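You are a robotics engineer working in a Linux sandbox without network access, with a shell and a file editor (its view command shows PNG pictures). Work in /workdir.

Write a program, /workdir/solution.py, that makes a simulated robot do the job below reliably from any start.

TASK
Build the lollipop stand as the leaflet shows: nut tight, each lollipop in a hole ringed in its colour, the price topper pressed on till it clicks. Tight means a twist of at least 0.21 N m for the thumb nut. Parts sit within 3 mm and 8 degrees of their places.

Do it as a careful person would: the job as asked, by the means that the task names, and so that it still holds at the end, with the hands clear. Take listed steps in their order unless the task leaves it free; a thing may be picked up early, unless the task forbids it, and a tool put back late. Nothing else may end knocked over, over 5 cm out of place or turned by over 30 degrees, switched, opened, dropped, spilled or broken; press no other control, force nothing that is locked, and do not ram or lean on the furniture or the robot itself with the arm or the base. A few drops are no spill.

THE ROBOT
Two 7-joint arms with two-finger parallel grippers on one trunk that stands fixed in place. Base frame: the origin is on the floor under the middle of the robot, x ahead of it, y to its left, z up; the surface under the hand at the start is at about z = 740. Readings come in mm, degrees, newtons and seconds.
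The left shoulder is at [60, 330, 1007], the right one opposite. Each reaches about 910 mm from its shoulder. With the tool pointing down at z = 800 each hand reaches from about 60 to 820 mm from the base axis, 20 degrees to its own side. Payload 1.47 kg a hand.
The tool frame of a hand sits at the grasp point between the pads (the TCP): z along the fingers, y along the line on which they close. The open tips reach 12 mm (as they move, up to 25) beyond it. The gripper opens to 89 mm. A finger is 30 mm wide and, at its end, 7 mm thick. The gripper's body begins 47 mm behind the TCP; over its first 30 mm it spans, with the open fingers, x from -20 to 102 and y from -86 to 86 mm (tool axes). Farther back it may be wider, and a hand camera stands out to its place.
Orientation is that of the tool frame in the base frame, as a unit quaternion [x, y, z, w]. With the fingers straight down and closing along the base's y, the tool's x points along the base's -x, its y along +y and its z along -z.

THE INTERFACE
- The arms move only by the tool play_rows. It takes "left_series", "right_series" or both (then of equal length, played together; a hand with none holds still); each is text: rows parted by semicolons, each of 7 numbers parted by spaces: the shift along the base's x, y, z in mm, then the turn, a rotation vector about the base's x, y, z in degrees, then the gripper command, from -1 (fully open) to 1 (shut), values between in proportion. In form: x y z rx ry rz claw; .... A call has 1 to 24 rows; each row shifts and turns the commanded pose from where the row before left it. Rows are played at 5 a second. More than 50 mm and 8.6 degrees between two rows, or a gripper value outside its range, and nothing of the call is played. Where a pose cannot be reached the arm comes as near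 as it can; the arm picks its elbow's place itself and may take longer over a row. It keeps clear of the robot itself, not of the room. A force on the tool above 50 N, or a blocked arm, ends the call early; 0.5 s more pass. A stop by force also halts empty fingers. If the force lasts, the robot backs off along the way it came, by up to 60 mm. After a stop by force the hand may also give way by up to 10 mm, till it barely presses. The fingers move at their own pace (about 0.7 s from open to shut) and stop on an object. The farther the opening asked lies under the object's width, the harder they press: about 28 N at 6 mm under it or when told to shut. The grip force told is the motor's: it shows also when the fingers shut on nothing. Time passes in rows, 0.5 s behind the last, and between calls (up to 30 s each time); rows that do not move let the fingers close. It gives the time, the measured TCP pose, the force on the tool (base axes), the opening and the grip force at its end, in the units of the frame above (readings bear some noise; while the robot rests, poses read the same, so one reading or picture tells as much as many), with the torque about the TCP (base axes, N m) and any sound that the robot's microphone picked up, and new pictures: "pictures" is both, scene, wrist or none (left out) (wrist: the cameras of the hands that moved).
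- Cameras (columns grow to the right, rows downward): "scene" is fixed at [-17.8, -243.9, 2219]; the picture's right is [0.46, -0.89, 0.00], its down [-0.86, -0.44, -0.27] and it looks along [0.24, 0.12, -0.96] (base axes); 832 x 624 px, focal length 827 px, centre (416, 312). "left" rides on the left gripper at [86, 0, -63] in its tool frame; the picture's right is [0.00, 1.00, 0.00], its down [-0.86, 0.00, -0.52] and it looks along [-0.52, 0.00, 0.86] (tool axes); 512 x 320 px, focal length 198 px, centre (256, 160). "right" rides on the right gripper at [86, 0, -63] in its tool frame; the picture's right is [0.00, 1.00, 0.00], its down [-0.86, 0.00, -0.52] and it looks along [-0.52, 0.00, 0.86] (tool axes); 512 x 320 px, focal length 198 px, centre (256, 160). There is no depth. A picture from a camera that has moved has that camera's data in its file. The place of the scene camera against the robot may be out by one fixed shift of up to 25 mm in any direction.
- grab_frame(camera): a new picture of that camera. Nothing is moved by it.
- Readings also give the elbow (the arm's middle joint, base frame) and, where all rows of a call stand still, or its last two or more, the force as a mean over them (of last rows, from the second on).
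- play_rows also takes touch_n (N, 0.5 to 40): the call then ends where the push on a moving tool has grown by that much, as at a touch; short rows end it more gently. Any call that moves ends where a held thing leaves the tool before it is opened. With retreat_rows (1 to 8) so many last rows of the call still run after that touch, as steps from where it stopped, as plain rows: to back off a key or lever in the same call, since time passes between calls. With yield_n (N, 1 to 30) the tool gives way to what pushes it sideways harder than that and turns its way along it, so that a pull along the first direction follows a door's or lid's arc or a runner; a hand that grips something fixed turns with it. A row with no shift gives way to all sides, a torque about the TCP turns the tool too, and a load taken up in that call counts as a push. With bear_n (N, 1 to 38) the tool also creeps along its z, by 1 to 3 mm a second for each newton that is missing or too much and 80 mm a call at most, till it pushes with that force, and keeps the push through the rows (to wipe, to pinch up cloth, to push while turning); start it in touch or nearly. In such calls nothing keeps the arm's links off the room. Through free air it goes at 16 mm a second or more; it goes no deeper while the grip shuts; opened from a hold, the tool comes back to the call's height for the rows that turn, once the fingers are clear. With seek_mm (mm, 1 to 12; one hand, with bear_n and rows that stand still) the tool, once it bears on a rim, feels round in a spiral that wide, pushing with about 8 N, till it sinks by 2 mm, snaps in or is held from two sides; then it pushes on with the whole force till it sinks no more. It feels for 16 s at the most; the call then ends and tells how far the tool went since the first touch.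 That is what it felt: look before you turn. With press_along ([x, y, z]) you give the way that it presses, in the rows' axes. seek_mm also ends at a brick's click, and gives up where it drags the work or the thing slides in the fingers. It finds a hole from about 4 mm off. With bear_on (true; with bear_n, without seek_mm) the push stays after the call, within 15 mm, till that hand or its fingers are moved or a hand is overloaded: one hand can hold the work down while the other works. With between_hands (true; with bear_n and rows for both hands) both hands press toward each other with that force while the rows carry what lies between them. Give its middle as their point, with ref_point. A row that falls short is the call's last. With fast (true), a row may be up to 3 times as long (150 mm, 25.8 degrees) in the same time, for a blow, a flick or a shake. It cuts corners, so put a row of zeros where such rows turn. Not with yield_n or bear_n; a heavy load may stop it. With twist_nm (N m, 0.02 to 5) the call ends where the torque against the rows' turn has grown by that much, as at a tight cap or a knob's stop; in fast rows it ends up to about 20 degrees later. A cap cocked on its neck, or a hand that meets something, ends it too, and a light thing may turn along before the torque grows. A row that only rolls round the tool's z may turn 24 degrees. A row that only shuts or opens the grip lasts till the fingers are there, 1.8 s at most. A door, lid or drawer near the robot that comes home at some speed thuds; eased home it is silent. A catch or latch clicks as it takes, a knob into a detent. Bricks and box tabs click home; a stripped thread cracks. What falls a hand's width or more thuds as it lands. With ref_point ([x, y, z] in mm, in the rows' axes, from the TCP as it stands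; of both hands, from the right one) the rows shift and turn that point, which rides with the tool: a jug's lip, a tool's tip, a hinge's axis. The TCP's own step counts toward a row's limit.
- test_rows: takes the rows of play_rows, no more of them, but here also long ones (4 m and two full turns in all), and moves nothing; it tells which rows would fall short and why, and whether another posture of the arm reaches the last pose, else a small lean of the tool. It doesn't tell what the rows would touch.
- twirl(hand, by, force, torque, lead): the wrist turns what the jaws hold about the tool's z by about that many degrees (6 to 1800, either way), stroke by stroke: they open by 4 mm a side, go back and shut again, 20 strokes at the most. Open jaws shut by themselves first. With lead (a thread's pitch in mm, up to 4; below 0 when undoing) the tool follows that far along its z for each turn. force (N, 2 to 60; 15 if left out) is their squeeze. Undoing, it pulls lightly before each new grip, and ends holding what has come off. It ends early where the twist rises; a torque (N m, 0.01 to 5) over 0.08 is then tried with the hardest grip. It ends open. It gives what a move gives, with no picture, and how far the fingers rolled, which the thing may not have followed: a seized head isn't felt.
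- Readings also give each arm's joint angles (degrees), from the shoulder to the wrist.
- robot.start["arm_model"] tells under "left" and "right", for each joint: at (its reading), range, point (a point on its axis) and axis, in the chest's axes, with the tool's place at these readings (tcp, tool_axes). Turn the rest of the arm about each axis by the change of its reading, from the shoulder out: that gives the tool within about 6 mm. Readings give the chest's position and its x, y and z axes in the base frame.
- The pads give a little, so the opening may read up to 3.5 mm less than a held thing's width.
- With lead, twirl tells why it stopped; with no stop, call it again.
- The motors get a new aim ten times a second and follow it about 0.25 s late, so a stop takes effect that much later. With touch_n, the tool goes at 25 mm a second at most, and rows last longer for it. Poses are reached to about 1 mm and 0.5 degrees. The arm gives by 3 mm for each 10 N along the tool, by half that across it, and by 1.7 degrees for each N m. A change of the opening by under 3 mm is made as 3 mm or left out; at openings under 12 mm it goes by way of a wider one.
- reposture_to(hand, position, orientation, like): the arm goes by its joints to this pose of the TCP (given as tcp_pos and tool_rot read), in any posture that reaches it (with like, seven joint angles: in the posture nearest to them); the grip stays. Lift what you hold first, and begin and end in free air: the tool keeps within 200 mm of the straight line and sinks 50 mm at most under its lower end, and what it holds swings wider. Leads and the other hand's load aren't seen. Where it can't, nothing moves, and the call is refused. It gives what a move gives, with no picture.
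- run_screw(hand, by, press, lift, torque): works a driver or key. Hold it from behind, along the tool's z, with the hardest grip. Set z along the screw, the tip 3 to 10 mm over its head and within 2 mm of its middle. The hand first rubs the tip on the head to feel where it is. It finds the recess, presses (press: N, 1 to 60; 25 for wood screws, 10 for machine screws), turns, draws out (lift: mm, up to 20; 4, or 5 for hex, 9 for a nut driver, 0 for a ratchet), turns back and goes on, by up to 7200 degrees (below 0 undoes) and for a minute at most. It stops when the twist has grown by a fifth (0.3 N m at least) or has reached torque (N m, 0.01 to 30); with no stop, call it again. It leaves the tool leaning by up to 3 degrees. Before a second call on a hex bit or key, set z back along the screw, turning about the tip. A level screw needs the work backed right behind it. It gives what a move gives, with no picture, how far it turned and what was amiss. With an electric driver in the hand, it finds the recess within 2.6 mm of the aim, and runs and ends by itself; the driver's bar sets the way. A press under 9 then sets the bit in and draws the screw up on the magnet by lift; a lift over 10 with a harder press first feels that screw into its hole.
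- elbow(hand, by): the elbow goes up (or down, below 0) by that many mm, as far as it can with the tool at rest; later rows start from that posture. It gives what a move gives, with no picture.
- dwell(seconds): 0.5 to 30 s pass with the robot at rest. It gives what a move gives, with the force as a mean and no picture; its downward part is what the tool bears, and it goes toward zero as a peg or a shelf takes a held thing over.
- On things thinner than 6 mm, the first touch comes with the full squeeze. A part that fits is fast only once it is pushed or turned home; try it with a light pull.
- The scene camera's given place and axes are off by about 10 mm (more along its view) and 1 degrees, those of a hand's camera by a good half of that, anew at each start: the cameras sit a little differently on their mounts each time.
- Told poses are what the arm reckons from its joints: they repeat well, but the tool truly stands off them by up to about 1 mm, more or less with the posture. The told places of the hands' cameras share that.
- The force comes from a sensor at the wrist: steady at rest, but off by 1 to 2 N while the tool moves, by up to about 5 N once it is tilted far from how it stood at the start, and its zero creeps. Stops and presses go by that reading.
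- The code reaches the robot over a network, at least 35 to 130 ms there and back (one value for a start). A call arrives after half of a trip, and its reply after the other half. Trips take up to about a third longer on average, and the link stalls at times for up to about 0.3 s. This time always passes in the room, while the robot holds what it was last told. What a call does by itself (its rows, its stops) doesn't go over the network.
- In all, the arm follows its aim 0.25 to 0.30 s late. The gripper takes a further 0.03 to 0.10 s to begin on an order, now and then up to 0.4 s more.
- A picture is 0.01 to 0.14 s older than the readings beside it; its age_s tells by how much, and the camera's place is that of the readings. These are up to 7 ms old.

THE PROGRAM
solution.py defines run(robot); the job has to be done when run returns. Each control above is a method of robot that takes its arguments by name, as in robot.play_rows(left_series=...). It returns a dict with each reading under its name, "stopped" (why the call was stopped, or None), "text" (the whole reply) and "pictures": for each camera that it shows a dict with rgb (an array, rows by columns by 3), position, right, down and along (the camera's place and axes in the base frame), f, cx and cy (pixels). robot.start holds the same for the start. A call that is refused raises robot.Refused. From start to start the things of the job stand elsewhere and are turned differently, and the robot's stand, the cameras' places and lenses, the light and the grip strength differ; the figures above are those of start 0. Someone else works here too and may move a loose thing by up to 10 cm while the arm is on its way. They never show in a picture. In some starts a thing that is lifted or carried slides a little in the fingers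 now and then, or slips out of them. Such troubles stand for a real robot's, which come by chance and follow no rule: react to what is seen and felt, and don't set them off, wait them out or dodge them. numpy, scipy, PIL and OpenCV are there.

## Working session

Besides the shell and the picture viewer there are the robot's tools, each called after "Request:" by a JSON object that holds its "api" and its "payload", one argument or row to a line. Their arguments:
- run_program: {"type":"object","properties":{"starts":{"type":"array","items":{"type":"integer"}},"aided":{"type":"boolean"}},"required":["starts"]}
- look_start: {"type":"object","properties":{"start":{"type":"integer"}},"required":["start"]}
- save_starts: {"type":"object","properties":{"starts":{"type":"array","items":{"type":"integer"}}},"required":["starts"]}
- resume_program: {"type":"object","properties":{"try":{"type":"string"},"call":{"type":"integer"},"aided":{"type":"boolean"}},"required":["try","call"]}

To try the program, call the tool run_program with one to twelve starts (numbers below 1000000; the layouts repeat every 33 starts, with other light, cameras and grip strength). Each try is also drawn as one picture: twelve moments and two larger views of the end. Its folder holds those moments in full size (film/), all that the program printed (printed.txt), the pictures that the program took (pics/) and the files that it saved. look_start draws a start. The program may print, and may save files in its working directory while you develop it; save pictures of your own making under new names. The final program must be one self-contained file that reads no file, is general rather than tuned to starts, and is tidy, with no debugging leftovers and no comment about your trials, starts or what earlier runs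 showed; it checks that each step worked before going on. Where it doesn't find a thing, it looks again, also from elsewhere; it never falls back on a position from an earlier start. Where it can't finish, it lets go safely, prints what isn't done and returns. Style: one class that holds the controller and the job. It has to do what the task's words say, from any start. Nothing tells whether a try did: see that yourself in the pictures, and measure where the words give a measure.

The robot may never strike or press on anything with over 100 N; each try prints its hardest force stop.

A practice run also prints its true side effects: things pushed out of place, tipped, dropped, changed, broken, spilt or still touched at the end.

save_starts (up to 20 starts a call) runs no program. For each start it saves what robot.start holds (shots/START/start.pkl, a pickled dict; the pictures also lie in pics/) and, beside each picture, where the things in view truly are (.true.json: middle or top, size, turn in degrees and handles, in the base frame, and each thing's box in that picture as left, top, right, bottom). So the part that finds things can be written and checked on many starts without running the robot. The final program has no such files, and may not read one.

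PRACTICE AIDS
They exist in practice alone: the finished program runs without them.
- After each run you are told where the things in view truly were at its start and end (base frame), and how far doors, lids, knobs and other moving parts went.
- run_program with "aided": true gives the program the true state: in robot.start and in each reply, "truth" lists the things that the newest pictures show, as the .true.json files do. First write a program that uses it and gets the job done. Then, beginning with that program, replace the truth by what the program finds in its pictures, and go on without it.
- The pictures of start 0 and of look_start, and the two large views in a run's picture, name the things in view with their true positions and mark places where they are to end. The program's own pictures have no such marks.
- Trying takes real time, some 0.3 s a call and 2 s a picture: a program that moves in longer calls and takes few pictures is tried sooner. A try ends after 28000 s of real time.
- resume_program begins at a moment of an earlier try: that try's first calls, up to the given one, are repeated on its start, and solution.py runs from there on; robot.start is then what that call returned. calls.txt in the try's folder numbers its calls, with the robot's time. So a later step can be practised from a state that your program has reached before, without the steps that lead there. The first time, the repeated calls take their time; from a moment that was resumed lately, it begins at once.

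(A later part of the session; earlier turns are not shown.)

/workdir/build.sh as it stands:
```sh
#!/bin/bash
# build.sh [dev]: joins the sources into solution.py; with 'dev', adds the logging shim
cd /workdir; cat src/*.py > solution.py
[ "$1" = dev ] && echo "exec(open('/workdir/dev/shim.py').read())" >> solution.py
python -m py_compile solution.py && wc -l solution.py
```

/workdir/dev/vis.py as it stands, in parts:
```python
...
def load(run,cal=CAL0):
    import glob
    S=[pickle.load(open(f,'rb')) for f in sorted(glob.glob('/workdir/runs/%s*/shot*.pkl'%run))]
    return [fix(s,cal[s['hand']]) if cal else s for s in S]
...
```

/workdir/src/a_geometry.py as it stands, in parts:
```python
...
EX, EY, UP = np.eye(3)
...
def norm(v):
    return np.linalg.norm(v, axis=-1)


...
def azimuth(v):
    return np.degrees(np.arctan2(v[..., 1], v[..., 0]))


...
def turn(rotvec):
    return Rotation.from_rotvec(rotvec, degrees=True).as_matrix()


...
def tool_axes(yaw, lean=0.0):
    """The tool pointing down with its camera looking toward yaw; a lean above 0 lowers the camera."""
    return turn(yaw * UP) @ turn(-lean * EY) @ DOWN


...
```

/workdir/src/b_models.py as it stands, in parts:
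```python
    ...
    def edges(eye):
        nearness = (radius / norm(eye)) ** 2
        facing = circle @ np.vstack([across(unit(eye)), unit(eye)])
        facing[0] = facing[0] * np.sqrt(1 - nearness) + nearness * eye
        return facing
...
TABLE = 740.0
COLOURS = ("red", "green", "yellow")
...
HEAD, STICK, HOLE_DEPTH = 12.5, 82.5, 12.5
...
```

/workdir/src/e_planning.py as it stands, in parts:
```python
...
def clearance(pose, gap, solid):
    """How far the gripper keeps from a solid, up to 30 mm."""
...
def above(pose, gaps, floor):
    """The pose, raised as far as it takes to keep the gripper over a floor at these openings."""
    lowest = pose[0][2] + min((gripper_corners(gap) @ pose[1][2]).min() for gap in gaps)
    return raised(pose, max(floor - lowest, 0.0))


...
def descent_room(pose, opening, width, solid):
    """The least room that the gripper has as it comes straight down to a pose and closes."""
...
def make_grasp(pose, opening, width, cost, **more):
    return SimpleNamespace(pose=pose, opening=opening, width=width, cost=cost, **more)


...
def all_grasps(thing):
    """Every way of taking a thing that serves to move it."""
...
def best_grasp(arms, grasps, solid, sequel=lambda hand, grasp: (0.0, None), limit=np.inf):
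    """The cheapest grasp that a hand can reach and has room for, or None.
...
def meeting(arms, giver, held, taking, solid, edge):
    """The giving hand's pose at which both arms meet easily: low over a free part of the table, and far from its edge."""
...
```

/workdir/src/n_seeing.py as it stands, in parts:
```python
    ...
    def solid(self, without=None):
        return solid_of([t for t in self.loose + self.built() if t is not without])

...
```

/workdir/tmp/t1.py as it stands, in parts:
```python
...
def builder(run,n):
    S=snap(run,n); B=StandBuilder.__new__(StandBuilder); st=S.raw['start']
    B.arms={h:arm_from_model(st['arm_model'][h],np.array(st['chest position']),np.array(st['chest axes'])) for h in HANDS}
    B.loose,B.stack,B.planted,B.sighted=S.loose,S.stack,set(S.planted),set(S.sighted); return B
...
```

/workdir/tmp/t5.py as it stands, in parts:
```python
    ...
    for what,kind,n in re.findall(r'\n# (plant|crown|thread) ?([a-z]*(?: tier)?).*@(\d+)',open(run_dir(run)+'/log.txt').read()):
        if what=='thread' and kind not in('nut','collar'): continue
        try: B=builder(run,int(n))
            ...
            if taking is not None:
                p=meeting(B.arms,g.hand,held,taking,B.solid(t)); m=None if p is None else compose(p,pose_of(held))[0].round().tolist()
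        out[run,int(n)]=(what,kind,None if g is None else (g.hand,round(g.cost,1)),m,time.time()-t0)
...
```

```bash
cd /workdir && python - <<'EOF'
s=open('tmp/t5.py').read()
s=s.replace("p=meeting(B.arms,g.hand,held,taking,B.solid(t));","p=meeting(B.arms,g.hand,held,taking,B.solid(t),*([pickle.load(open('/workdir/tmp/edges.pkl','rb'))[k]] if 'bak' not in src else []));")
s=s.replace("        if what=='thread' and kind not in('nut','collar'): continue","        if what=='thread' or (what=='plant' and int(n)%3): continue")
open('tmp/t5b.py','w').write(s)
EOF
(time python tmp/t5b.py /workdir/src tmp/new.pkl > tmp/new.txt) 2>&1 | grep real & (python tmp/t5b.py /workdir/bak/src_038 tmp/old.pkl > tmp/old.txt); wait
python - <<'EOF'
import pickle,numpy as np
o,n=[pickle.load(open('/workdir/tmp/%s.pkl'%k,'rb')) for k in('old','new')]
E=pickle.load(open('/workdir/tmp/edges.pkl','rb'))
print(len(o),len(n))
for k in n:
    if k in o: print(k,E[int(k[0].split('start')[1])%33],n[k][1],o[k][3],n[k][3],round(o[k][4],1),round(n[k][4],1))
EOF
```

```text
real	3m48.742s
173 173
('024_start33', 171) 275.0 red [460.0, 250.0, 860.0] [585.0, 200.0, 860.0] 2.2 2.3
('024_start33', 273) 275.0 red [460.0, 250.0, 860.0] [585.0, 200.0, 860.0] 0.9 0.9
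('024_start33', 339) 275.0 green [460.0, 250.0, 860.0] [585.0, 200.0, 860.0] 1.9 1.8
('024_start33', 402) 275.0 green [460.0, 150.0, 910.0] [585.0, 200.0, 860.0] 1.7 1.9
('024_start33', 438) 275.0 green None None 0.9 1.0
('024_start33', 564) 275.0 yellow [460.0, 250.0, 910.0] [585.0, 150.0, 860.0] 1.4 1.4
('024_start33', 649) 275.0  [460.0, 200.0, 910.0] [585.0, 250.0, 860.0] 0.5 0.5
('018_start34', 150) 225.0 red [460.0, 250.0, 910.0] [535.0, 200.0, 910.0] 1.7 1.7
('018_start34', 174) 225.0 red [460.0, 300.0, 860.0] [535.0, 300.0, 860.0] 1.3 1.3
('018_start34', 204) 225.0 red [400.0, 200.0, 910.0] [535.0, 300.0, 860.0] 1.0 0.9
('018_start34', 234) 225.0 green [460.0, 300.0, 860.0] [535.0, 300.0, 860.0] 2.1 2.0
('018_start34', 285) 225.0 green [460.0, 300.0, 860.0] [535.0, 300.0, 860.0] 1.4 1.3
('018_start34', 309) 225.0 green [400.0, -100.0, 970.0] [535.0, -100.0, 970.0] 2.2 2.1
('018_start34', 333) 225.0 yellow [460.0, 250.0, 910.0] [535.0, 250.0, 910.0] 1.7 1.7
('018_start34', 466) 225.0  [400.0, -200.0, 860.0] [535.0, 250.0, 860.0] 0.5 0.5
('032_start68', 168) 275.0 red [400.0, 50.0, 860.0] [585.0, -200.0, 860.0] 2.3 2.4
('032_start68', 243) 275.0 red [460.0, 200.0, 860.0] [585.0, 250.0, 910.0] 1.5 1.8
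('032_start68', 420) 275.0 green [460.0, 250.0, 860.0] [585.0, 250.0, 910.0] 1.5 1.6
('032_start68', 456) 275.0 green None None 0.8 0.8
('032_start68', 618) 275.0 yellow [400.0, 50.0, 860.0] [585.0, -200.0, 970.0] 0.7 1.0
('032_start68', 639) 275.0 yellow [400.0, -50.0, 860.0] [585.0, -200.0, 910.0] 0.7 0.9
('032_start68', 675) 275.0  [400.0, -50.0, 860.0] [585.0, -200.0, 860.0] 0.4 0.5
('032_start69', 279) 325.0 red [460.0, 150.0, 910.0] [635.0, 300.0, 970.0] 1.3 1.7
('032_start69', 579) 325.0 yellow [460.0, -200.0, 860.0] [635.0, 250.0, 970.0] 1.1 1.4
('032_start69', 648) 325.0  [460.0, 150.0, 860.0] [635.0, 250.0, 910.0] 0.4 0.6
('024_start37', 177) 325.0 red [460.0, 250.0, 860.0] [635.0, 150.0, 860.0] 2.2 2.2
('024_start37', 210) 325.0 red [460.0, 250.0, 860.0] [635.0, 150.0, 860.0] 1.7 1.7
('024_start37', 276) 325.0 red [460.0, 250.0, 860.0] [635.0, 150.0, 860.0] 0.8 0.8
('024_start37', 417) 325.0 green [460.0, 250.0, 860.0] [635.0, 200.0, 860.0] 0.9 0.9
('024_start37', 486) 325.0 yellow [460.0, 300.0, 860.0] [635.0, 200.0, 860.0] 1.4 1.5
('024_start37', 525) 325.0 yellow [460.0, 300.0, 860.0] [635.0, 200.0, 860.0] 1.1 1.2
('024_start37', 594) 325.0  [460.0, 200.0, 910.0] [635.0, 100.0, 910.0] 0.4 0.5
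('022_start38', 342) 225.0 green [400.0, -50.0, 860.0] [535.0, -150.0, 860.0] 1.7 1.8
('022_start38', 441) 225.0 yellow [460.0, 300.0, 910.0] [535.0, -50.0, 970.0] 1.8 2.0
('022_start38', 483) 225.0 yellow [460.0, -50.0, 910.0] [535.0, -50.0, 910.0] 1.4 1.6
('022_start38', 513) 225.0 yellow [400.0, -50.0, 910.0] [535.0, -100.0, 910.0] 1.0 1.2
('022_start38', 581) 225.0  [400.0, -250.0, 860.0] [535.0, 300.0, 1040.0] 0.4 0.4
('032_start72', 168) 275.0 red [460.0, 50.0, 860.0] [585.0, 250.0, 860.0] 2.5 2.6
('032_start72', 201) 275.0 red [460.0, 50.0, 860.0] [585.0, 200.0, 860.0] 2.1 2.1
('032_start72', 408) 275.0 green [460.0, 150.0, 860.0] [585.0, 250.0, 860.0] 1.2 1.3
('032_start72', 453) 275.0 green None None 0.6 0.6
('032_start72', 507) 275.0 yellow [460.0, 150.0, 860.0] [585.0, 250.0, 860.0] 1.9 2.0
('032_start72', 585) 275.0 yellow [460.0, 150.0, 860.0] [585.0, 250.0, 860.0] 1.1 1.2
('032_start72', 659) 275.0  [460.0, -250.0, 860.0] [465.0, -250.0, 860.0] 0.4 0.4
('028_start40', 183) 225.0 red [460.0, 300.0, 910.0] [535.0, -200.0, 910.0] 2.0 1.9
('028_start40', 231) 225.0 red None None 1.5 1.4
('028_start40', 315) 225.0 green [460.0, -200.0, 910.0] [535.0, -200.0, 910.0] 2.1 2.2
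('028_start40', 387) 225.0 green [460.0, -200.0, 910.0] [535.0, -200.0, 910.0] 1.3 1.4
('028_start40', 423) 225.0 green [400.0, 150.0, 910.0] [535.0, 300.0, 860.0] 0.9 0.9
('028_start40', 492) 225.0 yellow [460.0, 250.0, 910.0] [535.0, 250.0, 910.0] 1.4 1.6
('028_start40', 576) 225.0 yellow None None 0.6 0.6
('028_start40', 696) 225.0 yellow None None 0.5 0.5
('028_start40', 816) 225.0 yellow None None 0.5 0.5
('028_start40', 872) 225.0  [460.0, 250.0, 910.0] [535.0, 300.0, 860.0] 0.5 0.5
('024_start41', 153) 225.0 red [460.0, -50.0, 910.0] [535.0, 300.0, 860.0] 2.6 2.6
('024_start41', 216) 225.0 red [460.0, -50.0, 910.0] [535.0, -100.0, 860.0] 1.6 1.6
('024_start41', 336) 225.0 green [520.0, 0.0, 910.0] [535.0, 300.0, 910.0] 2.9 2.8
('024_start41', 630) 225.0 yellow None None 0.8 0.8
('024_start41', 682) 225.0  [460.0, -100.0, 860.0] [535.0, -50.0, 860.0] 0.6 0.6
('032_start75', 147) 225.0 red [460.0, 50.0, 910.0] [535.0, 0.0, 910.0] 2.1 2.1
('032_start75', 180) 225.0 red [460.0, 50.0, 910.0] [535.0, 0.0, 910.0] 1.7 1.7
('032_start75', 330) 225.0 green [460.0, -50.0, 860.0] [535.0, -50.0, 910.0] 1.6 1.7
('032_start75', 366) 225.0 green [460.0, 50.0, 910.0] [475.0, 50.0, 910.0] 1.1 1.3
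('032_start75', 399) 225.0 green [460.0, -50.0, 860.0] [535.0, -200.0, 860.0] 0.9 1.0
('032_start75', 471) 225.0 yellow [400.0, 50.0, 860.0] [535.0, -50.0, 910.0] 1.3 1.5
('032_start75', 581) 225.0  [460.0, -50.0, 860.0] [535.0, -50.0, 860.0] 0.5 0.5
('024_start43', 270) 225.0 red None None 0.6 0.6
('024_start43', 417) 225.0 green [400.0, -50.0, 910.0] [535.0, 0.0, 970.0] 0.9 1.0
('024_start43', 450) 225.0 yellow [460.0, -100.0, 910.0] [535.0, -100.0, 860.0] 2.0 2.2
('024_start43', 528) 225.0 yellow [460.0, -100.0, 910.0] [535.0, -100.0, 860.0] 2.6 2.6
('024_start43', 600) 225.0  [400.0, 300.0, 1040.0] [535.0, 300.0, 1040.0] 0.4 0.4
('032_start77', 138) 225.0 red [460.0, -50.0, 860.0] [535.0, 50.0, 860.0] 2.5 2.5
('032_start77', 204) 225.0 red None None 1.3 1.3
('032_start77', 321) 225.0 green [460.0, -100.0, 860.0] [535.0, -100.0, 860.0] 2.3 2.3
('032_start77', 495) 225.0 yellow [460.0, -150.0, 860.0] [535.0, -100.0, 860.0] 2.0 1.8
('032_start77', 612) 225.0 yellow None None 0.5 0.5
('032_start77', 666) 225.0  [340.0, 50.0, 1040.0] [535.0, 300.0, 970.0] 0.7 0.7
('023_start45', 183) 275.0 red [460.0, 250.0, 860.0] [585.0, 250.0, 910.0] 2.1 2.2
('023_start45', 693) 275.0  [400.0, -50.0, 860.0] [585.0, -200.0, 860.0] 0.5 0.7
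('023_start46', 225) 275.0 red [460.0, 50.0, 860.0] [585.0, 200.0, 860.0] 1.7 1.8
('023_start46', 357) 275.0 red None None 0.7 0.8
('023_start46', 453) 275.0 green [460.0, 50.0, 910.0] [585.0, 100.0, 910.0] 1.8 2.1
('023_start46', 657) 275.0 yellow [460.0, 200.0, 860.0] [585.0, 150.0, 910.0] 1.0 1.1
('023_start46', 687) 275.0 yellow [460.0, 200.0, 860.0] [585.0, 200.0, 910.0] 0.7 0.8
('023_start46', 721) 275.0  [340.0, -250.0, 860.0] [585.0, 300.0, 1040.0] 0.4 0.5
('023_start46', 851) 275.0  [460.0, 100.0, 860.0] [585.0, 200.0, 860.0] 0.4 0.5
('023_start46', 914) 275.0  [460.0, 50.0, 910.0] [585.0, 100.0, 970.0] 0.5 0.6
('023_start46', 978) 275.0  [460.0, 100.0, 860.0] [585.0, 200.0, 860.0] 0.4 0.5
('023_start46', 1038) 275.0  [400.0, -250.0, 860.0] [585.0, 300.0, 1040.0] 0.4 0.4
('032_start80', 177) 225.0 red [460.0, 300.0, 910.0] [535.0, 250.0, 910.0] 2.3 2.3
('032_start80', 423) 225.0 green [400.0, -100.0, 910.0] [535.0, -200.0, 910.0] 1.5 1.6
('032_start80', 525) 225.0 yellow [400.0, -100.0, 910.0] [535.0, -200.0, 910.0] 1.8 1.7
('032_start80', 561) 225.0 yellow [460.0, -200.0, 910.0] [535.0, -100.0, 910.0] 1.3 1.2
('032_start80', 603) 225.0 yellow [460.0, -200.0, 910.0] [535.0, -200.0, 910.0] 0.9 0.8
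('032_start80', 644) 225.0  [460.0, -250.0, 860.0] [535.0, -250.0, 860.0] 0.4 0.4
('023_start48', 525) 325.0 yellow [460.0, 300.0, 860.0] [635.0, 200.0, 860.0] 1.5 1.2
('023_start48', 561) 325.0 yellow None None 0.6 0.6
('023_start48', 613) 325.0  [460.0, 300.0, 860.0] [635.0, 100.0, 910.0] 0.4 0.4
('025_start49', 138) 225.0 red [460.0, 250.0, 860.0] [535.0, 300.0, 860.0] 2.4 2.6
('025_start49', 180) 225.0 red [460.0, 250.0, 860.0] [535.0, 300.0, 860.0] 1.9 2.2
('025_start49', 531) 225.0 yellow [460.0, 300.0, 970.0] [535.0, 250.0, 970.0] 1.1 1.2
('025_start49', 563) 225.0  None None 0.4 0.5
('025_start49', 573) 225.0  None None 0.5 0.5
('025_start49', 586) 225.0  None None 0.5 0.5
('025_start49', 599) 225.0  None None 0.5 0.5
('025_start49', 630) 225.0  [460.0, 300.0, 860.0] [535.0, 300.0, 860.0] 0.5 0.5
('025_start50', 234) 325.0 red None None 0.6 0.6
('025_start50', 282) 325.0 green [460.0, -50.0, 970.0] [635.0, 50.0, 860.0] 2.4 2.4
('025_start50', 441) 325.0 yellow [460.0, -50.0, 970.0] [635.0, 50.0, 860.0] 1.9 1.8
('025_start50', 555) 325.0 yellow None None 0.6 0.5
('025_start50', 603) 325.0  [460.0, -100.0, 910.0] [635.0, 0.0, 860.0] 0.4 0.4
('032_start84', 447) 275.0 green None None 2.8 2.6
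('032_start84', 507) 275.0 yellow [460.0, -50.0, 860.0] [585.0, -100.0, 860.0] 3.2 3.4
('032_start84', 582) 275.0 yellow [400.0, 100.0, 910.0] [585.0, 50.0, 910.0] 2.5 2.8
('032_start84', 691) 275.0  [460.0, -50.0, 860.0] [585.0, -50.0, 860.0] 0.4 0.5
('025_start54', 192) 275.0 red [520.0, -100.0, 860.0] [585.0, 150.0, 860.0] 2.2 2.1
('025_start54', 321) 275.0 green [460.0, 300.0, 910.0] [585.0, 150.0, 860.0] 2.2 2.2
('025_start54', 390) 275.0 green [460.0, -200.0, 860.0] [585.0, -100.0, 860.0] 1.6 1.6
('025_start54', 537) 275.0 yellow [460.0, -150.0, 910.0] [585.0, -100.0, 860.0] 1.2 1.1
('025_start54', 570) 275.0 yellow [460.0, -150.0, 910.0] [585.0, -100.0, 860.0] 0.8 0.7
('025_start54', 585) 275.0 yellow [460.0, -200.0, 910.0] [585.0, -100.0, 860.0] 0.9 0.7
('025_start54', 617) 275.0  [400.0, -100.0, 1040.0] [585.0, -250.0, 1040.0] 0.4 0.4
('028_start55', 204) 225.0 red [460.0, -100.0, 910.0] [535.0, -100.0, 910.0] 2.6 2.5
('028_start55', 237) 225.0 red None None 1.5 1.6
('028_start55', 291) 225.0 red [400.0, 250.0, 860.0] [535.0, -150.0, 860.0] 1.7 1.8
('028_start55', 378) 225.0 red [460.0, 250.0, 910.0] [535.0, 300.0, 910.0] 0.8 0.9
('028_start55', 546) 225.0 green None None 0.9 1.0
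('028_start55', 600) 225.0 yellow [460.0, -200.0, 860.0] [535.0, -200.0, 860.0] 2.0 2.1
('028_start55', 672) 225.0 yellow [460.0, -150.0, 910.0] [535.0, -150.0, 910.0] 1.2 1.2
('028_start55', 705) 225.0 yellow [460.0, -200.0, 860.0] [535.0, -200.0, 860.0] 0.8 0.9
('028_start55', 726) 225.0 yellow None None 0.7 0.7
('028_start55', 783) 225.0  [460.0, 300.0, 1040.0] [535.0, 300.0, 1040.0] 0.4 0.4
('028_start57', 222) 275.0 red [460.0, -150.0, 860.0] [585.0, -200.0, 860.0] 2.1 2.2
('028_start57', 414) 275.0 green [460.0, 200.0, 970.0] [585.0, 250.0, 970.0] 1.0 1.1
('028_start57', 450) 275.0 yellow [460.0, 250.0, 910.0] [585.0, 250.0, 910.0] 2.0 2.0
('028_start57', 486) 275.0 yellow [400.0, -50.0, 910.0] [585.0, -250.0, 860.0] 1.6 1.7
('028_start57', 552) 275.0 yellow [460.0, 200.0, 910.0] [585.0, 250.0, 910.0] 0.7 0.9
('028_start57', 583) 275.0  [400.0, -200.0, 860.0] [525.0, -250.0, 860.0] 0.3 0.4
('032_start91', 270) 275.0 red [460.0, -100.0, 910.0] [585.0, -100.0, 910.0] 1.4 1.6
('032_start91', 318) 275.0 red [400.0, -50.0, 910.0] [585.0, 250.0, 910.0] 1.0 1.0
('032_start91', 444) 275.0 green [400.0, -50.0, 910.0] [585.0, -100.0, 910.0] 1.6 1.8
('032_start91', 504) 275.0 green None None 0.9 1.0
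('032_start91', 564) 275.0 yellow [400.0, 200.0, 910.0] [585.0, -150.0, 860.0] 2.2 2.3
('032_start91', 600) 275.0 yellow [400.0, -50.0, 910.0] [585.0, -150.0, 910.0] 1.7 1.8
('032_start91', 633) 275.0 yellow [400.0, -50.0, 910.0] [585.0, 250.0, 910.0] 1.3 1.2
('032_start91', 703) 275.0  [400.0, -250.0, 860.0] [585.0, 300.0, 1040.0] 0.4 0.4
('032_start92', 264) 225.0 red None None 0.6 0.6
('032_start92', 324) 225.0 green [460.0, 250.0, 860.0] [535.0, 150.0, 860.0] 3.6 3.3
('032_start92', 668) 225.0  [520.0, -100.0, 860.0] [535.0, -100.0, 860.0] 0.5 0.4
('032_start93', 291) 275.0 red None None 0.8 0.8
('032_start93', 342) 275.0 green [460.0, 250.0, 910.0] [585.0, 300.0, 910.0] 2.2 2.5
('032_start93', 414) 275.0 green None None 1.1 1.1
('032_start93', 558) 275.0 yellow [400.0, 100.0, 910.0] [585.0, 300.0, 970.0] 1.5 1.9
('032_start93', 680) 275.0  None None 0.1 0.1
('028_start61', 327) 225.0 green [460.0, -50.0, 910.0] [535.0, -100.0, 860.0] 2.2 2.3
('028_start61', 360) 225.0 green [520.0, 300.0, 860.0] [535.0, 300.0, 860.0] 2.1 1.9
('028_start61', 516) 225.0 yellow [520.0, 300.0, 910.0] [535.0, 300.0, 910.0] 1.7 1.5
('028_start61', 549) 225.0 yellow [460.0, -100.0, 910.0] [535.0, -150.0, 860.0] 1.2 1.1
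('028_start61', 620) 225.0  [460.0, -250.0, 860.0] [475.0, -250.0, 860.0] 0.3 0.3
('028_start62', 171) 325.0 red [460.0, -150.0, 860.0] [635.0, -50.0, 860.0] 2.5 2.3
('028_start62', 321) 325.0 red None None 0.6 0.5
('028_start62', 435) 325.0 green [460.0, -50.0, 970.0] [635.0, 0.0, 860.0] 1.3 1.3
('028_start62', 528) 325.0 yellow [460.0, -100.0, 910.0] [635.0, -50.0, 910.0] 1.6 1.7
('028_start62', 633) 325.0 yellow [460.0, -100.0, 970.0] [635.0, -50.0, 910.0] 0.9 0.9
('028_start63', 495) 275.0 yellow [520.0, 200.0, 910.0] [585.0, 250.0, 860.0] 1.8 1.8
('028_start63', 534) 275.0 yellow [460.0, -200.0, 910.0] [585.0, 300.0, 860.0] 1.3 1.3
('028_start63', 606) 275.0  [520.0, 300.0, 1040.0] [585.0, 300.0, 1040.0] 0.4 0.4
('032_start97', 219) 225.0 red [460.0, -50.0, 860.0] [535.0, -50.0, 860.0] 1.6 1.8
('032_start97', 498) 225.0 yellow [460.0, -50.0, 860.0] [535.0, -50.0, 910.0] 1.9 2.0
('032_start97', 543) 225.0 yellow [460.0, -50.0, 860.0] [535.0, -50.0, 910.0] 1.5 1.5
('032_start97', 667) 225.0  [460.0, -50.0, 860.0] [535.0, -50.0, 860.0] 0.5 0.5
('028_start65', 384) 325.0 green [460.0, 0.0, 860.0] [635.0, -100.0, 860.0] 0.9 0.9
('028_start65', 629) 325.0  [460.0, 50.0, 970.0] [635.0, -50.0, 910.0] 0.5 0.6
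```

```bash
cd /workdir && cat src/m_motion.py
```

```text
# ------------------------------------------------------------- the builder

# The parts in the leaflet's order, each with its seat's height over the table and the tool's leans that clear the post.
COLUMN = (("spacer", 16, (35, 39)), ("large tier", 38, (30, 34)), ("spacer", 80, (27, 31)),
          ("small tier", 102, (0, -12, 12)), ("collar", 140, (0, -10, 10)), ("nut", 149, (0,)))
TAPER = (110, 137)
PITCH, TIGHT = 1.25, 0.3
PATIENCE = 7
GAUGES = ("foot", "large tier", "small tier")
# Passes over the table: x, the cameras' yaw, and the left hand's y at each stop; the right hand keeps 600 from it.
SURVEYS = (((470, 235, (100, 290, 480)), (570, 120, (560, 370, 180))),
           ((340, 130, (520, 340, 160)), (450, 200, (60, 240, 420))),
           ((380, 180, (110, 330, 550)), (600, 170, (460, 290, 120))))


class Setback(Exception):
    """A step has failed in a way that a fresh look may mend."""


# Pictures that give a fit or a plan nothing to work with count as a setback too.
TROUBLES = (Setback, ValueError, IndexError, cv2.error)


class StandBuilder:
    """The controller of both arms, and the job."""

    def __init__(self, robot):
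        self.robot = robot
        self.state = dict(robot.start)
        chest, chest_axes = np.array(self.state["chest position"]), np.array(self.state["chest axes"])
        self.arms = {h: arm_from_model(robot.start["arm_model"][h], chest, chest_axes) for h in HANDS}
        self.aim = {h: self.pose(h) for h in HANDS}
        self.gap = dict.fromkeys(HANDS, FULL_GAP)
        self.held = dict.fromkeys(HANDS)
        self.mounts = {h: np.zeros(6) for h in HANDS}
        self.balance = {}
        self.references = []
        self.edge = None
        self.loose = []
        self.stack = []
        self.planted = set()
        self.vacated = []
        self.sighted = set()
        self.sounds = ""
        self.tight = False

    # ------------------------------------------------------------ controller

    def pose(self, hand):
        return np.array(self.state[f"{hand}_tcp_pos"]), Rotation.from_quat(self.state[f"{hand}_tool_rot"]).as_matrix()

    def opening(self, hand):
        return self.state[f"{hand}_finger_gap"]

    def joints(self, hand):
        return np.array(self.state[f"{hand}_joint angles"])

    def call(self, control, **options):
        try:
            reply = getattr(self.robot, control)(**options)
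        except self.robot.Refused as refusal:
            raise Setback(f"{control} was refused ({refusal})") from refusal
        self.state.update(reply)
        self.sounds += "".join(line for line in reply["text"].split("\n") if line.startswith("heard"))
        return reply

    def steps(self, hand, path, step, sweep):
        """Cuts a path of poses into steps of at most step mm and sweep degrees; gives the pose after each."""
        poses = [self.aim[hand]]
        for place, rot in path:
            start, start_rot = poses[-1]
            spin = rotvec(rot @ start_rot.T)
            count = max(1, int(np.ceil(max(norm(place - start) / step, norm(spin) / sweep))))
            poses += [(start + s * (place - start), turn(s * spin) @ start_rot) for s in np.arange(1, count + 1) / count]
        return poses[1:]

    def rows(self, hand, poses):
        claw = 1 - 2 * self.gap[hand] / FULL_GAP
        rows = [np.r_[b[0] - a[0], rotvec(b[1] @ a[1].T), claw] for a, b in zip([self.aim[hand], *poses], poses)]
        return "; ".join(" ".join(f"{value:.4f}" for value in row) for row in rows)

    def play(self, paths, step=48.0, sweep=8.4, rest=0, look=False, **options):
        """Plays a path of poses for each hand named. Gives why it was stopped, if it was."""
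        series = {h: self.steps(h, path, step, sweep) for h, path in paths.items()}
        length = max(len(poses) for poses in series.values()) + max(rest, look)
        for first in range(0, length, 24):
            part = {h: (poses + poses[-1:] * length)[first:min(first + 24, length)] for h, poses in series.items()}
            texts = {f"{h}_series": self.rows(h, poses) for h, poses in part.items()}
            pictures = "wrist" if look and first + 24 >= length else "none"
            stopped = self.call("play_rows", pictures=pictures, **texts, **options)["stopped"]
            for hand, poses in part.items():
                self.aim[hand] = self.commanded(hand, poses, stopped, options)
            if stopped or any(norm(self.aim[h][0] - poses[-1][0]) > 1 for h, poses in part.items()):
                break
        return stopped

    def commanded(self, hand, poses, stopped, options):
        """The pose that the next rows will start from."""
        place, rot = self.pose(hand)
        if "bear_n" in options or stopped and "on the row's line" not in stopped:
            return place, rot
        if stopped:
            start, way = self.aim[hand][0], unit(poses[-1][0] - self.aim[hand][0])
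            return start + way * ((place - start) @ way), min(poses, key=lambda pose: norm(pose[0] - place))[1]
        return (place, rot) if "out of reach" in self.state["text"] or not self.stands_at(hand, poses[-1]) else poses[-1]

    def stands_at(self, hand, pose):
        place, rot = self.pose(hand)
        return norm(place - pose[0]) < 6 and norm(rotvec(rot @ pose[1].T)) < 4

    def move(self, hand, pose=None, **options):
        """Moves a hand in a straight line."""
        return self.play({hand: [pose or self.aim[hand]]}, **options)

    def shift(self, hand, by, **options):
        return self.move(hand, (self.aim[hand][0] + by, self.aim[hand][1]), **options)

    def grip(self, hand, gap, **options):
        """Drives the fingers to an opening, and waits for them."""
        self.gap[hand] = float(np.clip(gap, 0, FULL_GAP))
        self.move(hand, **options)

    def settle(self, hand, pose, point=0 * UP):
        """Moves a hand to a pose, and corrects it till a point of the tool truly stands plumb with its place."""
        self.move(hand, pose, step=12, rest=1)
        for _ in range(2):
            error = (compose(pose, (point, np.eye(3)))[0] - compose(self.pose(hand), (point, np.eye(3)))[0]) * vec(1, 1, 0)
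            if norm(error) < 0.7:
                break
            self.shift(hand, 0.65 * error, rest=1)

    def route(self, hand, pose, height=0.0, insets=(0, 0), bulge=0.0):
        """A path to a pose that turns the wrist the way round which its joints allow.

        It keeps to a height but for a share of its length at each end, and bulges toward the robot."""
        (start, start_rot), (place, rot) = self.aim[hand], pose
        arm = self.arms[hand]
        between = forward(arm, np.radians(np.linspace(self.joints(hand), postures(arm, place, rot)[0][0], 12)))[1]
        yaws = np.unwrap([split_rotation(r)[1] for r in [start_rot, *between, rot]], period=360)
        first, last = np.r_[split_rotation(start_rot)[0], yaws[0]], np.r_[split_rotation(rot)[0], yaws[-1]]
        count = int(np.ceil(max((norm(place - start) + 2 * bulge) / 45, norm(last - first) / 8, 1 + 3 * any(insets))))
        path = []
        for s in np.linspace(0, 1, count + 1):
            point, angles = start + s * (place - start) - bulge * np.sin(np.pi * s) * EX, first + s * (last - first)
            point[2] += max(height - point[2], 0) * min([1] + [way / inset for way, inset in zip((s, 1 - s), insets) if inset])
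            path.append((point, turn(angles[:3]) @ tool_axes(angles[3])))
        return path[int(path[0][0][2] < start[2] + 0.5):] + [pose] * int(path[-1][0][2] > place[2] + 0.5)

    def room_at(self, hand, poses, solid, tree):
        """The room that a hand and its load have at each of some poses."""
        gaps = {self.gap[hand], self.opening(hand)} if self.held[hand] is None else {self.opening(hand)}
        room = np.array([min(clearance(pose, gap, solid) for gap in gaps) for pose in poses])
        if self.held[hand] is not None:
            load = solid_of([self.held[hand]])
            load = load[::len(load) // 150 + 1]
            for k, pose in enumerate(poses):
                body = placed(load, *pose)
                away, nearest = tree.query(body[:, :3])
                room[k] = min(room[k], (np.minimum(away - solid[nearest, 3], body[:, 2] - TABLE) - body[:, 3]).min())
        return room

    def in_reach(self, hand, path):
        """Asks the robot whether an arm can follow a path from where it stands."""
        poses = self.steps(hand, path, 48, 8.4)
        poses = [poses[k] for k in np.unique(np.linspace(0, len(poses) - 1, 24).round().astype(int))]
        return "fall short" not in self.call("test_rows", **{f"{hand}_series": self.rows(hand, poses)})["text"]

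    def free_way(self, hand, pose, onward=()):
        """The lowest path to a pose that is free and in reach, or None. The arm must have room for onward poses too."""
        arm, now, other = self.arms[hand], self.joints(hand), OTHER[hand]
        solid = np.r_[self.solid(), gripper_solid(self.pose(other), self.opening(other)),
                      solid_of([self.carried(other)] if self.held[other] is not None else [])]
        tree = cKDTree(solid[:, :3])
        wanted = min(19, *self.room_at(hand, [self.aim[hand], pose], solid, tree), *arm_clearance(arm, [now], solid)) - 1
        low = min(self.aim[hand][0][2], pose[0][2])
        ways = [()] + [(height, insets, bulge) for bulge in (0, 110) for height in range(880, 1200, 55) if height > low
                       for insets in ((0.3, 0.3), (0, 0), (0, 0.6), (0.6, 0))]
        best, limit = None, np.inf
        for rank, way in enumerate(ways):
            if 0.05 * rank >= limit:
                break
            path = self.route(hand, pose, *way)
            poses = self.steps(hand, path, 24, 9)
            joints = tracked(arm, now, self.steps(hand, [*path, *onward], 24, 9))
            room = min(*self.room_at(hand, poses, solid, tree), *arm_clearance(arm, joints, solid))
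            beyond = np.isinf(postures(arm, *(np.array(part) for part in zip(*poses)))[1])
            cost = 0.05 * rank + 0.3 * beyond.sum() + max(wanted - room, 0) * 0.5
            if cost < limit and room > min(wanted, 3) and self.in_reach(hand, path):
                best, limit = path, cost
        return best

    def travel(self, hand, pose, *onward, **options):
        """Takes a hand to a pose through free air; where its arm cannot get there from here, by way of its parking place."""
        for detour in (self.swivel(hand) > 90 and self.held[hand] is None, True):
            if detour:
                self.park(hand)
            self.raise_elbow(hand)
            path = self.free_way(hand, pose, onward)
            if path is not None:
                stopped = self.play({hand: path}, **options)
                for each in HANDS:
                    self.check_load(each)
                if stopped:
                    raise self.mishap(hand, pose, f"the {hand} hand met something on its way")
                if self.stands_at(hand, pose):
                    return
        raise self.mishap(hand, pose, f"the {hand} hand finds no way to where it is needed")

    def swivel(self, hand):
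        return abs(self.joints(hand)[2])

    def raise_elbow(self, hand):
        """Brings up an elbow that has sunk to the side."""
        if 30 < self.swivel(hand) <= 90:
            self.call("elbow", hand=hand, by=300)

    def mishap(self, hand, pose, what):
        """A setback at a pose, which later plans are to shun."""
        self.arms[hand].mishaps.append(pose)
        return Setback(what)

    def park(self, hand):
        """Takes a hand out of the other's way, and straightens its arm's posture."""
        pose = vec(310, 560 * SIDE[hand], 1040), tool_axes(180 + 35 * SIDE[hand])
        if norm(self.aim[hand][0] - pose[0]) > 10:
            self.raise_elbow(hand)
            path = self.free_way(hand, pose)
            if path is not None:
                self.play({hand: path})
            if not self.stands_at(hand, pose):
                inward = (self.arms[hand].points[0] - self.aim[hand][0]) * vec(1, 1, 0)
                self.shift(hand, max(1120 - self.aim[hand][0][2], 0) * UP + unit(inward) * max(norm(inward) - 480, 0))
        self.raise_elbow(hand)
        if self.swivel(hand) > 45 or not self.stands_at(hand, pose):
            self.repose(hand, pose)
        self.check_load(hand)

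    def repose(self, hand, pose):
        """Takes an arm by its joints, from high in the air, to a pose with the elbow up."""
        if self.pose(hand)[0][2] < 1030:
            raise Setback(f"the {hand} hand is stuck low over the table")
        try:
            self.call("reposture_to", hand=hand, position=pose[0].tolist(), like=postures(self.arms[hand], *pose)[0][0].tolist(),
                      orientation=Rotation.from_matrix(pose[1]).as_quat().tolist())
        except Setback:
            if not self.stands_at(hand, pose):
                raise
        self.aim[hand] = self.pose(hand)
```

```bash
cd /workdir && cat tmp/t14.py; cat tmp/patch_drop2.py; ls runs | tail -8; grep -n "no hand can\|^Setback\|^drop\|^trial" runs/047*/printed.txt | head -40; cat src/b_models.py | sed -n 1,110p
```

```text
exec(open('/workdir/tmp/t1.py').read())
run='047_start75'
for n in (978,1040,1328,1799):
    B=builder(run,n); ax=B.stack[0].place
    for t in B.loose:
        if t.kind in COLOURS and norm(t.place[:2]-ax[:2])<115:
            print(n,t.kind,t.place,'az %.0f el %.0f'%(azimuth(t.rot[:,2]),np.degrees(np.arcsin(t.rot[2,2]))))
            if t.kind!='green' and n!=1799: continue
            for name,f in (('stick',stick_grasps),('head',head_grasps),('length',lengthwise_grasps)):
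                G=f(t); solid=B.solid(t)
                R=np.array([descent_room(g.pose,g.opening,g.width,solid) for g in G]); R0=np.array([min(clearance(g.pose,gap,solid) for gap in (g.opening,g.width)) for g in G])
                g=best_grasp(B.arms,G,solid)
                print('    ',name,len(G),'descent',R.max(initial=-9).round(1),'static',R0.max(initial=-9).round(1),None if g is None else (g.hand,round(g.cost,1)))
V=[rview(run,r['n'],r['hand']) for r in recs(run)[-24:]]
t=[t for t in B.loose if t.kind=='green' and norm(t.place[:2]-ax[:2])<115][0]
sheet([crop(v,[t],t.place,110,380) for v in V if visible(v,t.place[None])[0]][-8:],4)
_trace('search_stand', after=lambda s, r, *a: [_brief(t) + f' st{t.stick:.2f}' for t in s.loose if t.kind in COLOURS and norm(t.place[:2] - s.stack[0].place[:2]) < 120])
_cfg = open('/workdir/dev/resume.txt').read().split()
def _near(s, t): return norm(t.place[:2] - s.stack[0].place[:2]) < 108
def _lying(s, kind):
    L = _B.lying(s, kind)
    return [t for t in L if _near(s, t)] or L
StandBuilder.lying = _lying
def _drop(s, colour, rng):
    hand, hole, pose = s.fetch(colour, lambda: {hole: s.standing(hole).place for hole in s.holes(colour)})
    out = unit((s.hole_place(hole) - s.stack[0].place) * vec(1, 1, 0)); lean = rng.uniform(-1, 1, 3) * vec(25, 25, 0)
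    s.travel(hand, raised(pose, HOLE_DEPTH + 45))
    s.move(hand, (s.aim[hand][0] + out * rng.uniform(10, 70), turn(lean) @ s.aim[hand][1]))
    s.release(hand, 45); s.back_off(hand); s.park(hand); s.dropped += 1
def _work(s):
    s.edge = float(_cfg[2]); colour = _cfg[3]; rng = np.random.default_rng(int(_cfg[4])); s.dropped = 0
    if s.missing() or len(_cfg) > 6: s.survey()
    for k in range(int(_cfg[5])):
        s.snap()
        s.persist(lambda: s.dropped > k, _drop, s, colour, rng)
        n = s.n; s.survey(); ax = s.stack[0].place
        print(k, n, s.n - n, s.missing(), [f'r{norm(t.place[:2] - ax[:2]):.0f} ' + _brief(t) + f' st{t.stick:.2f}' for t in s.loose if t.kind in COLOURS and _near(s, t)], flush=True)
        if s.missing(): break
StandBuilder.work = _work
040_start128
041_start128
042_start128
043_start99
044_start128
045_start75
046_start75
047_start75
8:[978 relocate] Setback: no hand can take the green.
9:[1040 relocate] Setback: no hand can take the green.
12:[1328 relocate] Setback: no hand can take the green.
13:[1401 relocate] Setback: no hand can take the green.
14:[1464 relocate] Setback: no hand can take the green.
15:[1528 relocate] Setback: no hand can take the green.
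16:[1594 relocate] Setback: no hand can take the green.
17:[1660 relocate] Setback: no hand can take the green.
18:[1724 relocate] Setback: no hand can take the green.
19:[1799 relocate] Setback: no hand can take the green.
20:Stopping: no hand can take the green.


# ------------------------------------------------------------------ shapes

def polygon(radius, sides=None):
    """The corners of a regular polygon round a circle, with a flat toward x."""
    sides = sides or 4 * int(np.clip(radius / 2.2, 5, 18))
    return heading((np.arange(sides) + 0.5) * 360 / sides) * radius / np.cos(np.pi / sides)


def oblong(length, width):
    return polygon(0.5, 4) * vec(length, width, 0)


def prism_edges(corners, low, high, spacing, bevel=(0, 0)):
    """Points on a convex prism's edges, with the edge's direction and the normals of the faces that meet there.

    A bevel cuts the top edge back by its width and height."""
    rims = [corners + low * UP, corners + (high - bevel[1]) * UP]
    if bevel[0]:
        rims.append(corners - bevel[0] * unit(corners) + high * UP)
    sides = np.roll(corners, -1, 0) - corners
    walls = [unit(np.cross(sides, upper - lower + 1e-3 * UP)) for lower, upper in zip(rims, rims[1:])]
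    faces = [np.tile(-UP, (len(corners), 1)), *walls, np.tile(UP, (len(corners), 1))]
    lines = [line for k, rim in enumerate(rims) for line in zip(rim, np.roll(rim, -1, 0), faces[k], faces[k + 1])]
    if high - low > 3:
        lines += [line for k, wall in enumerate(walls) for line in zip(*rims[k:k + 2], wall, np.roll(wall, 1, 0))]
    rows = []
    for a, b, face, other in lines:
        count = max(1, round(norm(b - a) / spacing))
        rows += [(a + (k + 0.5) / count * (b - a), unit(b - a), face, other) for k in range(count)]
    return np.array(rows).transpose(1, 0, 2)


def prism(tone, corners, low, high, at=(0, 0, 0), axes=np.eye(3), spacing=3.0, bevel=(0, 0), trust=1.0):
    """A part of a model: a convex outline drawn out along the z of some axes."""
    edges = prism_edges(corners, low, high, spacing, bevel) @ axes.T
    edges[0] += at
    return SimpleNamespace(tone=tone, trust=trust, edges=lambda eye: edges)


def spot(tone, radius, z, at=(0, 0, 0), trust=1.0):
    """A part of a model: a level disc."""
    return prism(tone, polygon(radius), z, z, at, trust=trust)


def ball(tone, radius):
    """A part of a model: a sphere round the origin."""
    circle = prism_edges(polygon(radius, 36), 0, 0, 5)

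    def edges(eye):
        nearness = (radius / norm(eye)) ** 2
        facing = circle @ np.vstack([across(unit(eye)), unit(eye)])
        facing[0] = facing[0] * np.sqrt(1 - nearness) + nearness * eye
        return facing
    return SimpleNamespace(tone=tone, trust=1.0, edges=edges)


def beads(points, radius=0.0):
    """Points with a radius each; solids are sets of these."""
    points = np.reshape(points, (-1, 3))
    return np.c_[points, np.full(len(points), radius)]


def rod(start, end, radius):
    return beads(np.linspace(start, end, int(norm(np.subtract(end, start)) / 3) + 2), radius)


def drum(radius, low, high, step=5.0):
    """Beads on the wall and the top of an upright cylinder."""
    hoops = [(radius, z) for z in np.linspace(low, high, int((high - low) / 8) + 2)]
    hoops += [(r, high) for r in np.arange(radius - 1.4 * step, 0, -1.4 * step)]
    return beads(np.concatenate([r * heading(np.linspace(0, 360, int(6.3 * r / step) + 3)) + z * UP for r, z in hoops]))


def slab(length, width, z, step=5.0):
    """Beads on a level rectangle."""
    x, y = (np.linspace(-size / 2, size / 2, int(size / step) + 2) for size in (length, width))
    return beads(np.stack(np.meshgrid(x, y, z), -1))


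def placed(solid, place, rot=np.eye(3)):
    return np.c_[solid[:, :3] @ rot.T + place, solid[:, 3]]


def box_corners(low, high):
    return np.stack(np.meshgrid(*zip(low, high)), -1).reshape(-1, 3)


# -------------------------------------------------------------- the things

TABLE = 740.0
COLOURS = ("red", "green", "yellow")
LYING = (*COLOURS, "topper")
FIXTURES = ("block", "peg block", "leaflet")
# The small round parts, which may tip onto their rims when they fall: radius and height.
SLEEVES = {"spacer": (15, 22), "collar": (16, 9), "nut": (14.7, 14)}
HEAD, STICK, HOLE_DEPTH = 12.5, 82.5, 12.5
RESTING = -np.degrees(np.arcsin((HEAD - 2) / (STICK - 2)))
STUD, POST_TOP = 168.0, 176.0
SIGN = 70.0
RINGS = {"large tier": [(COLOURS[k % 2], 80 * heading(45.0 * k) + 16 * UP) for k in range(8)],
         "small tier": [("yellow", 42 * heading(45.0 + 90 * k) + 16 * UP) for k in range(4)]}
FACING_Y = turn(-90 * EX)
LEANING = turn(18 * EY)

# How far a fit may move a thing: along x, y and z, and about them.
ROUND = vec(30, 30, 0.05, 0.02, 0.02, 0.02)
FLAT = vec(30, 30, 0.05, 0.02, 0.02, 20)
LOOSE = vec(30, 30, 30, 30, 30, 30)
```

```bash
cd /workdir && cat > tmp/t16.py <<'EOF'
exec(open('/workdir/tmp/t1.py').read())
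def end_grasps(thing):
    grasps=[]; way=thing.rot[:,2]
    stick = thing.place + np.arange(25, STICK)[:, None] * way
    for along,skew,side,lean,roll in product((58,68,76),(0,15,-15,30,-30),(0,180),(0,20,-20,35,-35,48,-48,58,-58),(0,8,-8,16,-16)):
        for opening in (16,24):
            rot=turn(roll*way)@turn(skew*UP)@tool_axes(azimuth(way)+side,lean)
            pose=above((thing.place+along*way-17*rot[:,2],rot),(opening,4),TABLE+1.5)
            local=(stick-pose[0])@pose[1]
            inside=(np.abs(local[:,0])<14)&(local[:,2]<23)
            if inside.sum()>=10 and np.abs(local[inside,1]).max()<opening/2-3.5:
                grasps.append(make_grasp(pose,opening,4.0,(lean/30)**2+(roll/10)**2+abs(skew)/10,info=(along,skew,side,lean,roll,opening,inside.sum())))
    return grasps
run='047_start75'
for n in (978,1040,1328,1799):
    B=builder(run,n); ax=B.stack[0].place
    for t in B.loose:
        if t.kind in COLOURS and norm(t.place[:2]-ax[:2])<125:
            solid=B.solid(t)
            g0=best_grasp(B.arms,all_grasps(t),solid)
            print(n,t.kind,t.place.round(),'r %.0f az %.0f el %.0f'%(norm(t.place[:2]-ax[:2]),azimuth(t.rot[:,2]),np.degrees(np.arcsin(t.rot[2,2]))),'old',None if g0 is None else round(g0.cost,1))
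            if g0 is None:
                G=end_grasps(t)
                R=np.array([descent_room(g.pose,g.opening,g.width,solid) for g in G]); R0=np.array([min(clearance(g.pose,gap,solid) for gap in (g.opening,g.width)) for g in G])
                g=best_grasp(B.arms,G,solid)
                print('    ',len(G),'descent',R.max(initial=-9).round(1),G[R.argmax()].info,'static',R0.max(initial=-9).round(1),G[R0.argmax()].info,None if g is None else (g.hand,round(g.cost,1),g.info))
EOF
time python tmp/t16.py
```

```text
978 red [488. 145. 752.] r 80 az -19 el -7 old None
     36 descent 0.0 (58, 0, 0, 0, 0, 16, np.int64(25)) static 0.0 (58, 0, 0, 0, 0, 16, np.int64(25)) None
978 green [620. 210. 752.] r 78 az 33 el -6 old None
     110 descent 0.0 (58, 0, 0, 0, 0, 16, np.int64(29)) static 0.0 (58, 0, 0, 0, 0, 16, np.int64(29)) None
978 red [590. 283. 807.] r 92 az 128 el -52 old 4.6
1040 red [488. 145. 752.] r 80 az -19 el -7 old None
     36 descent 0.0 (58, 0, 0, 0, 0, 16, np.int64(25)) static 0.0 (58, 0, 0, 0, 0, 16, np.int64(25)) None
1040 green [619. 210. 752.] r 78 az 31 el -6 old None
     110 descent 1.9 (58, 15, 0, 0, 8, 16, np.int64(20)) static 1.9 (58, 15, 0, 0, 8, 16, np.int64(20)) ('left', 6.4, (58, 15, 0, 0, 8, 16, np.int64(20)))
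1040 red [590. 283. 807.] r 92 az 128 el -52 old 4.6
1328 red [590. 284. 807.] r 93 az 126 el -51 old 5.0
1328 red [488. 145. 752.] r 80 az -19 el -7 old None
     36 descent 0.0 (58, 0, 0, 0, 0, 16, np.int64(25)) static 0.0 (58, 0, 0, 0, 0, 16, np.int64(25)) None
1328 green [635. 226. 752.] r 96 az -41 el 2 old None
     1502 descent -5.0 (76, -15, 0, -58, 16, 16, np.int64(10)) static -5.0 (76, -30, 0, -58, -8, 24, np.int64(10)) None
1799 red [589. 284. 807.] r 93 az 126 el -51 old 5.0
1799 red [487. 145. 752.] r 81 az -19 el -7 old None
     36 descent 0.0 (58, 0, 0, 0, 0, 16, np.int64(25)) static 0.0 (58, 0, 0, 0, 0, 16, np.int64(25)) None
1799 green [644. 218. 752.] r 103 az -51 el -6 old None
     110 descent -5.0 (68, 15, 0, 0, 8, 16, np.int64(10)) static -3.8 (76, -30, 0, 0, 0, 24, np.int64(23)) None
real	1m16.533s
user	1m9.915s
sys	0m6.498s
```

```bash
cd /workdir && ls dev && cp -r src bak/src_048 && ./build.sh && python tmp/lint.py; ./build.sh dev; tail -2 solution.py; pgrep -af "tmp/t" | head
```

```text
__pycache__
base.py
exp.py
kin.py
lab.py
old_motion.py
plan.py
resume.txt
shim.py
vis.py
2242 solution.py
unused method __init__
unused global run
undefined set()
undefined self set()
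max len 137 8
red 6; yellow 8; green 2; wood 11; table 3; ground 3; pale 7; black 4; dark 4; stick 2; white 2; 2243 solution.py
    StandBuilder(robot).build()
exec(open('/workdir/dev/shim.py').read())
```

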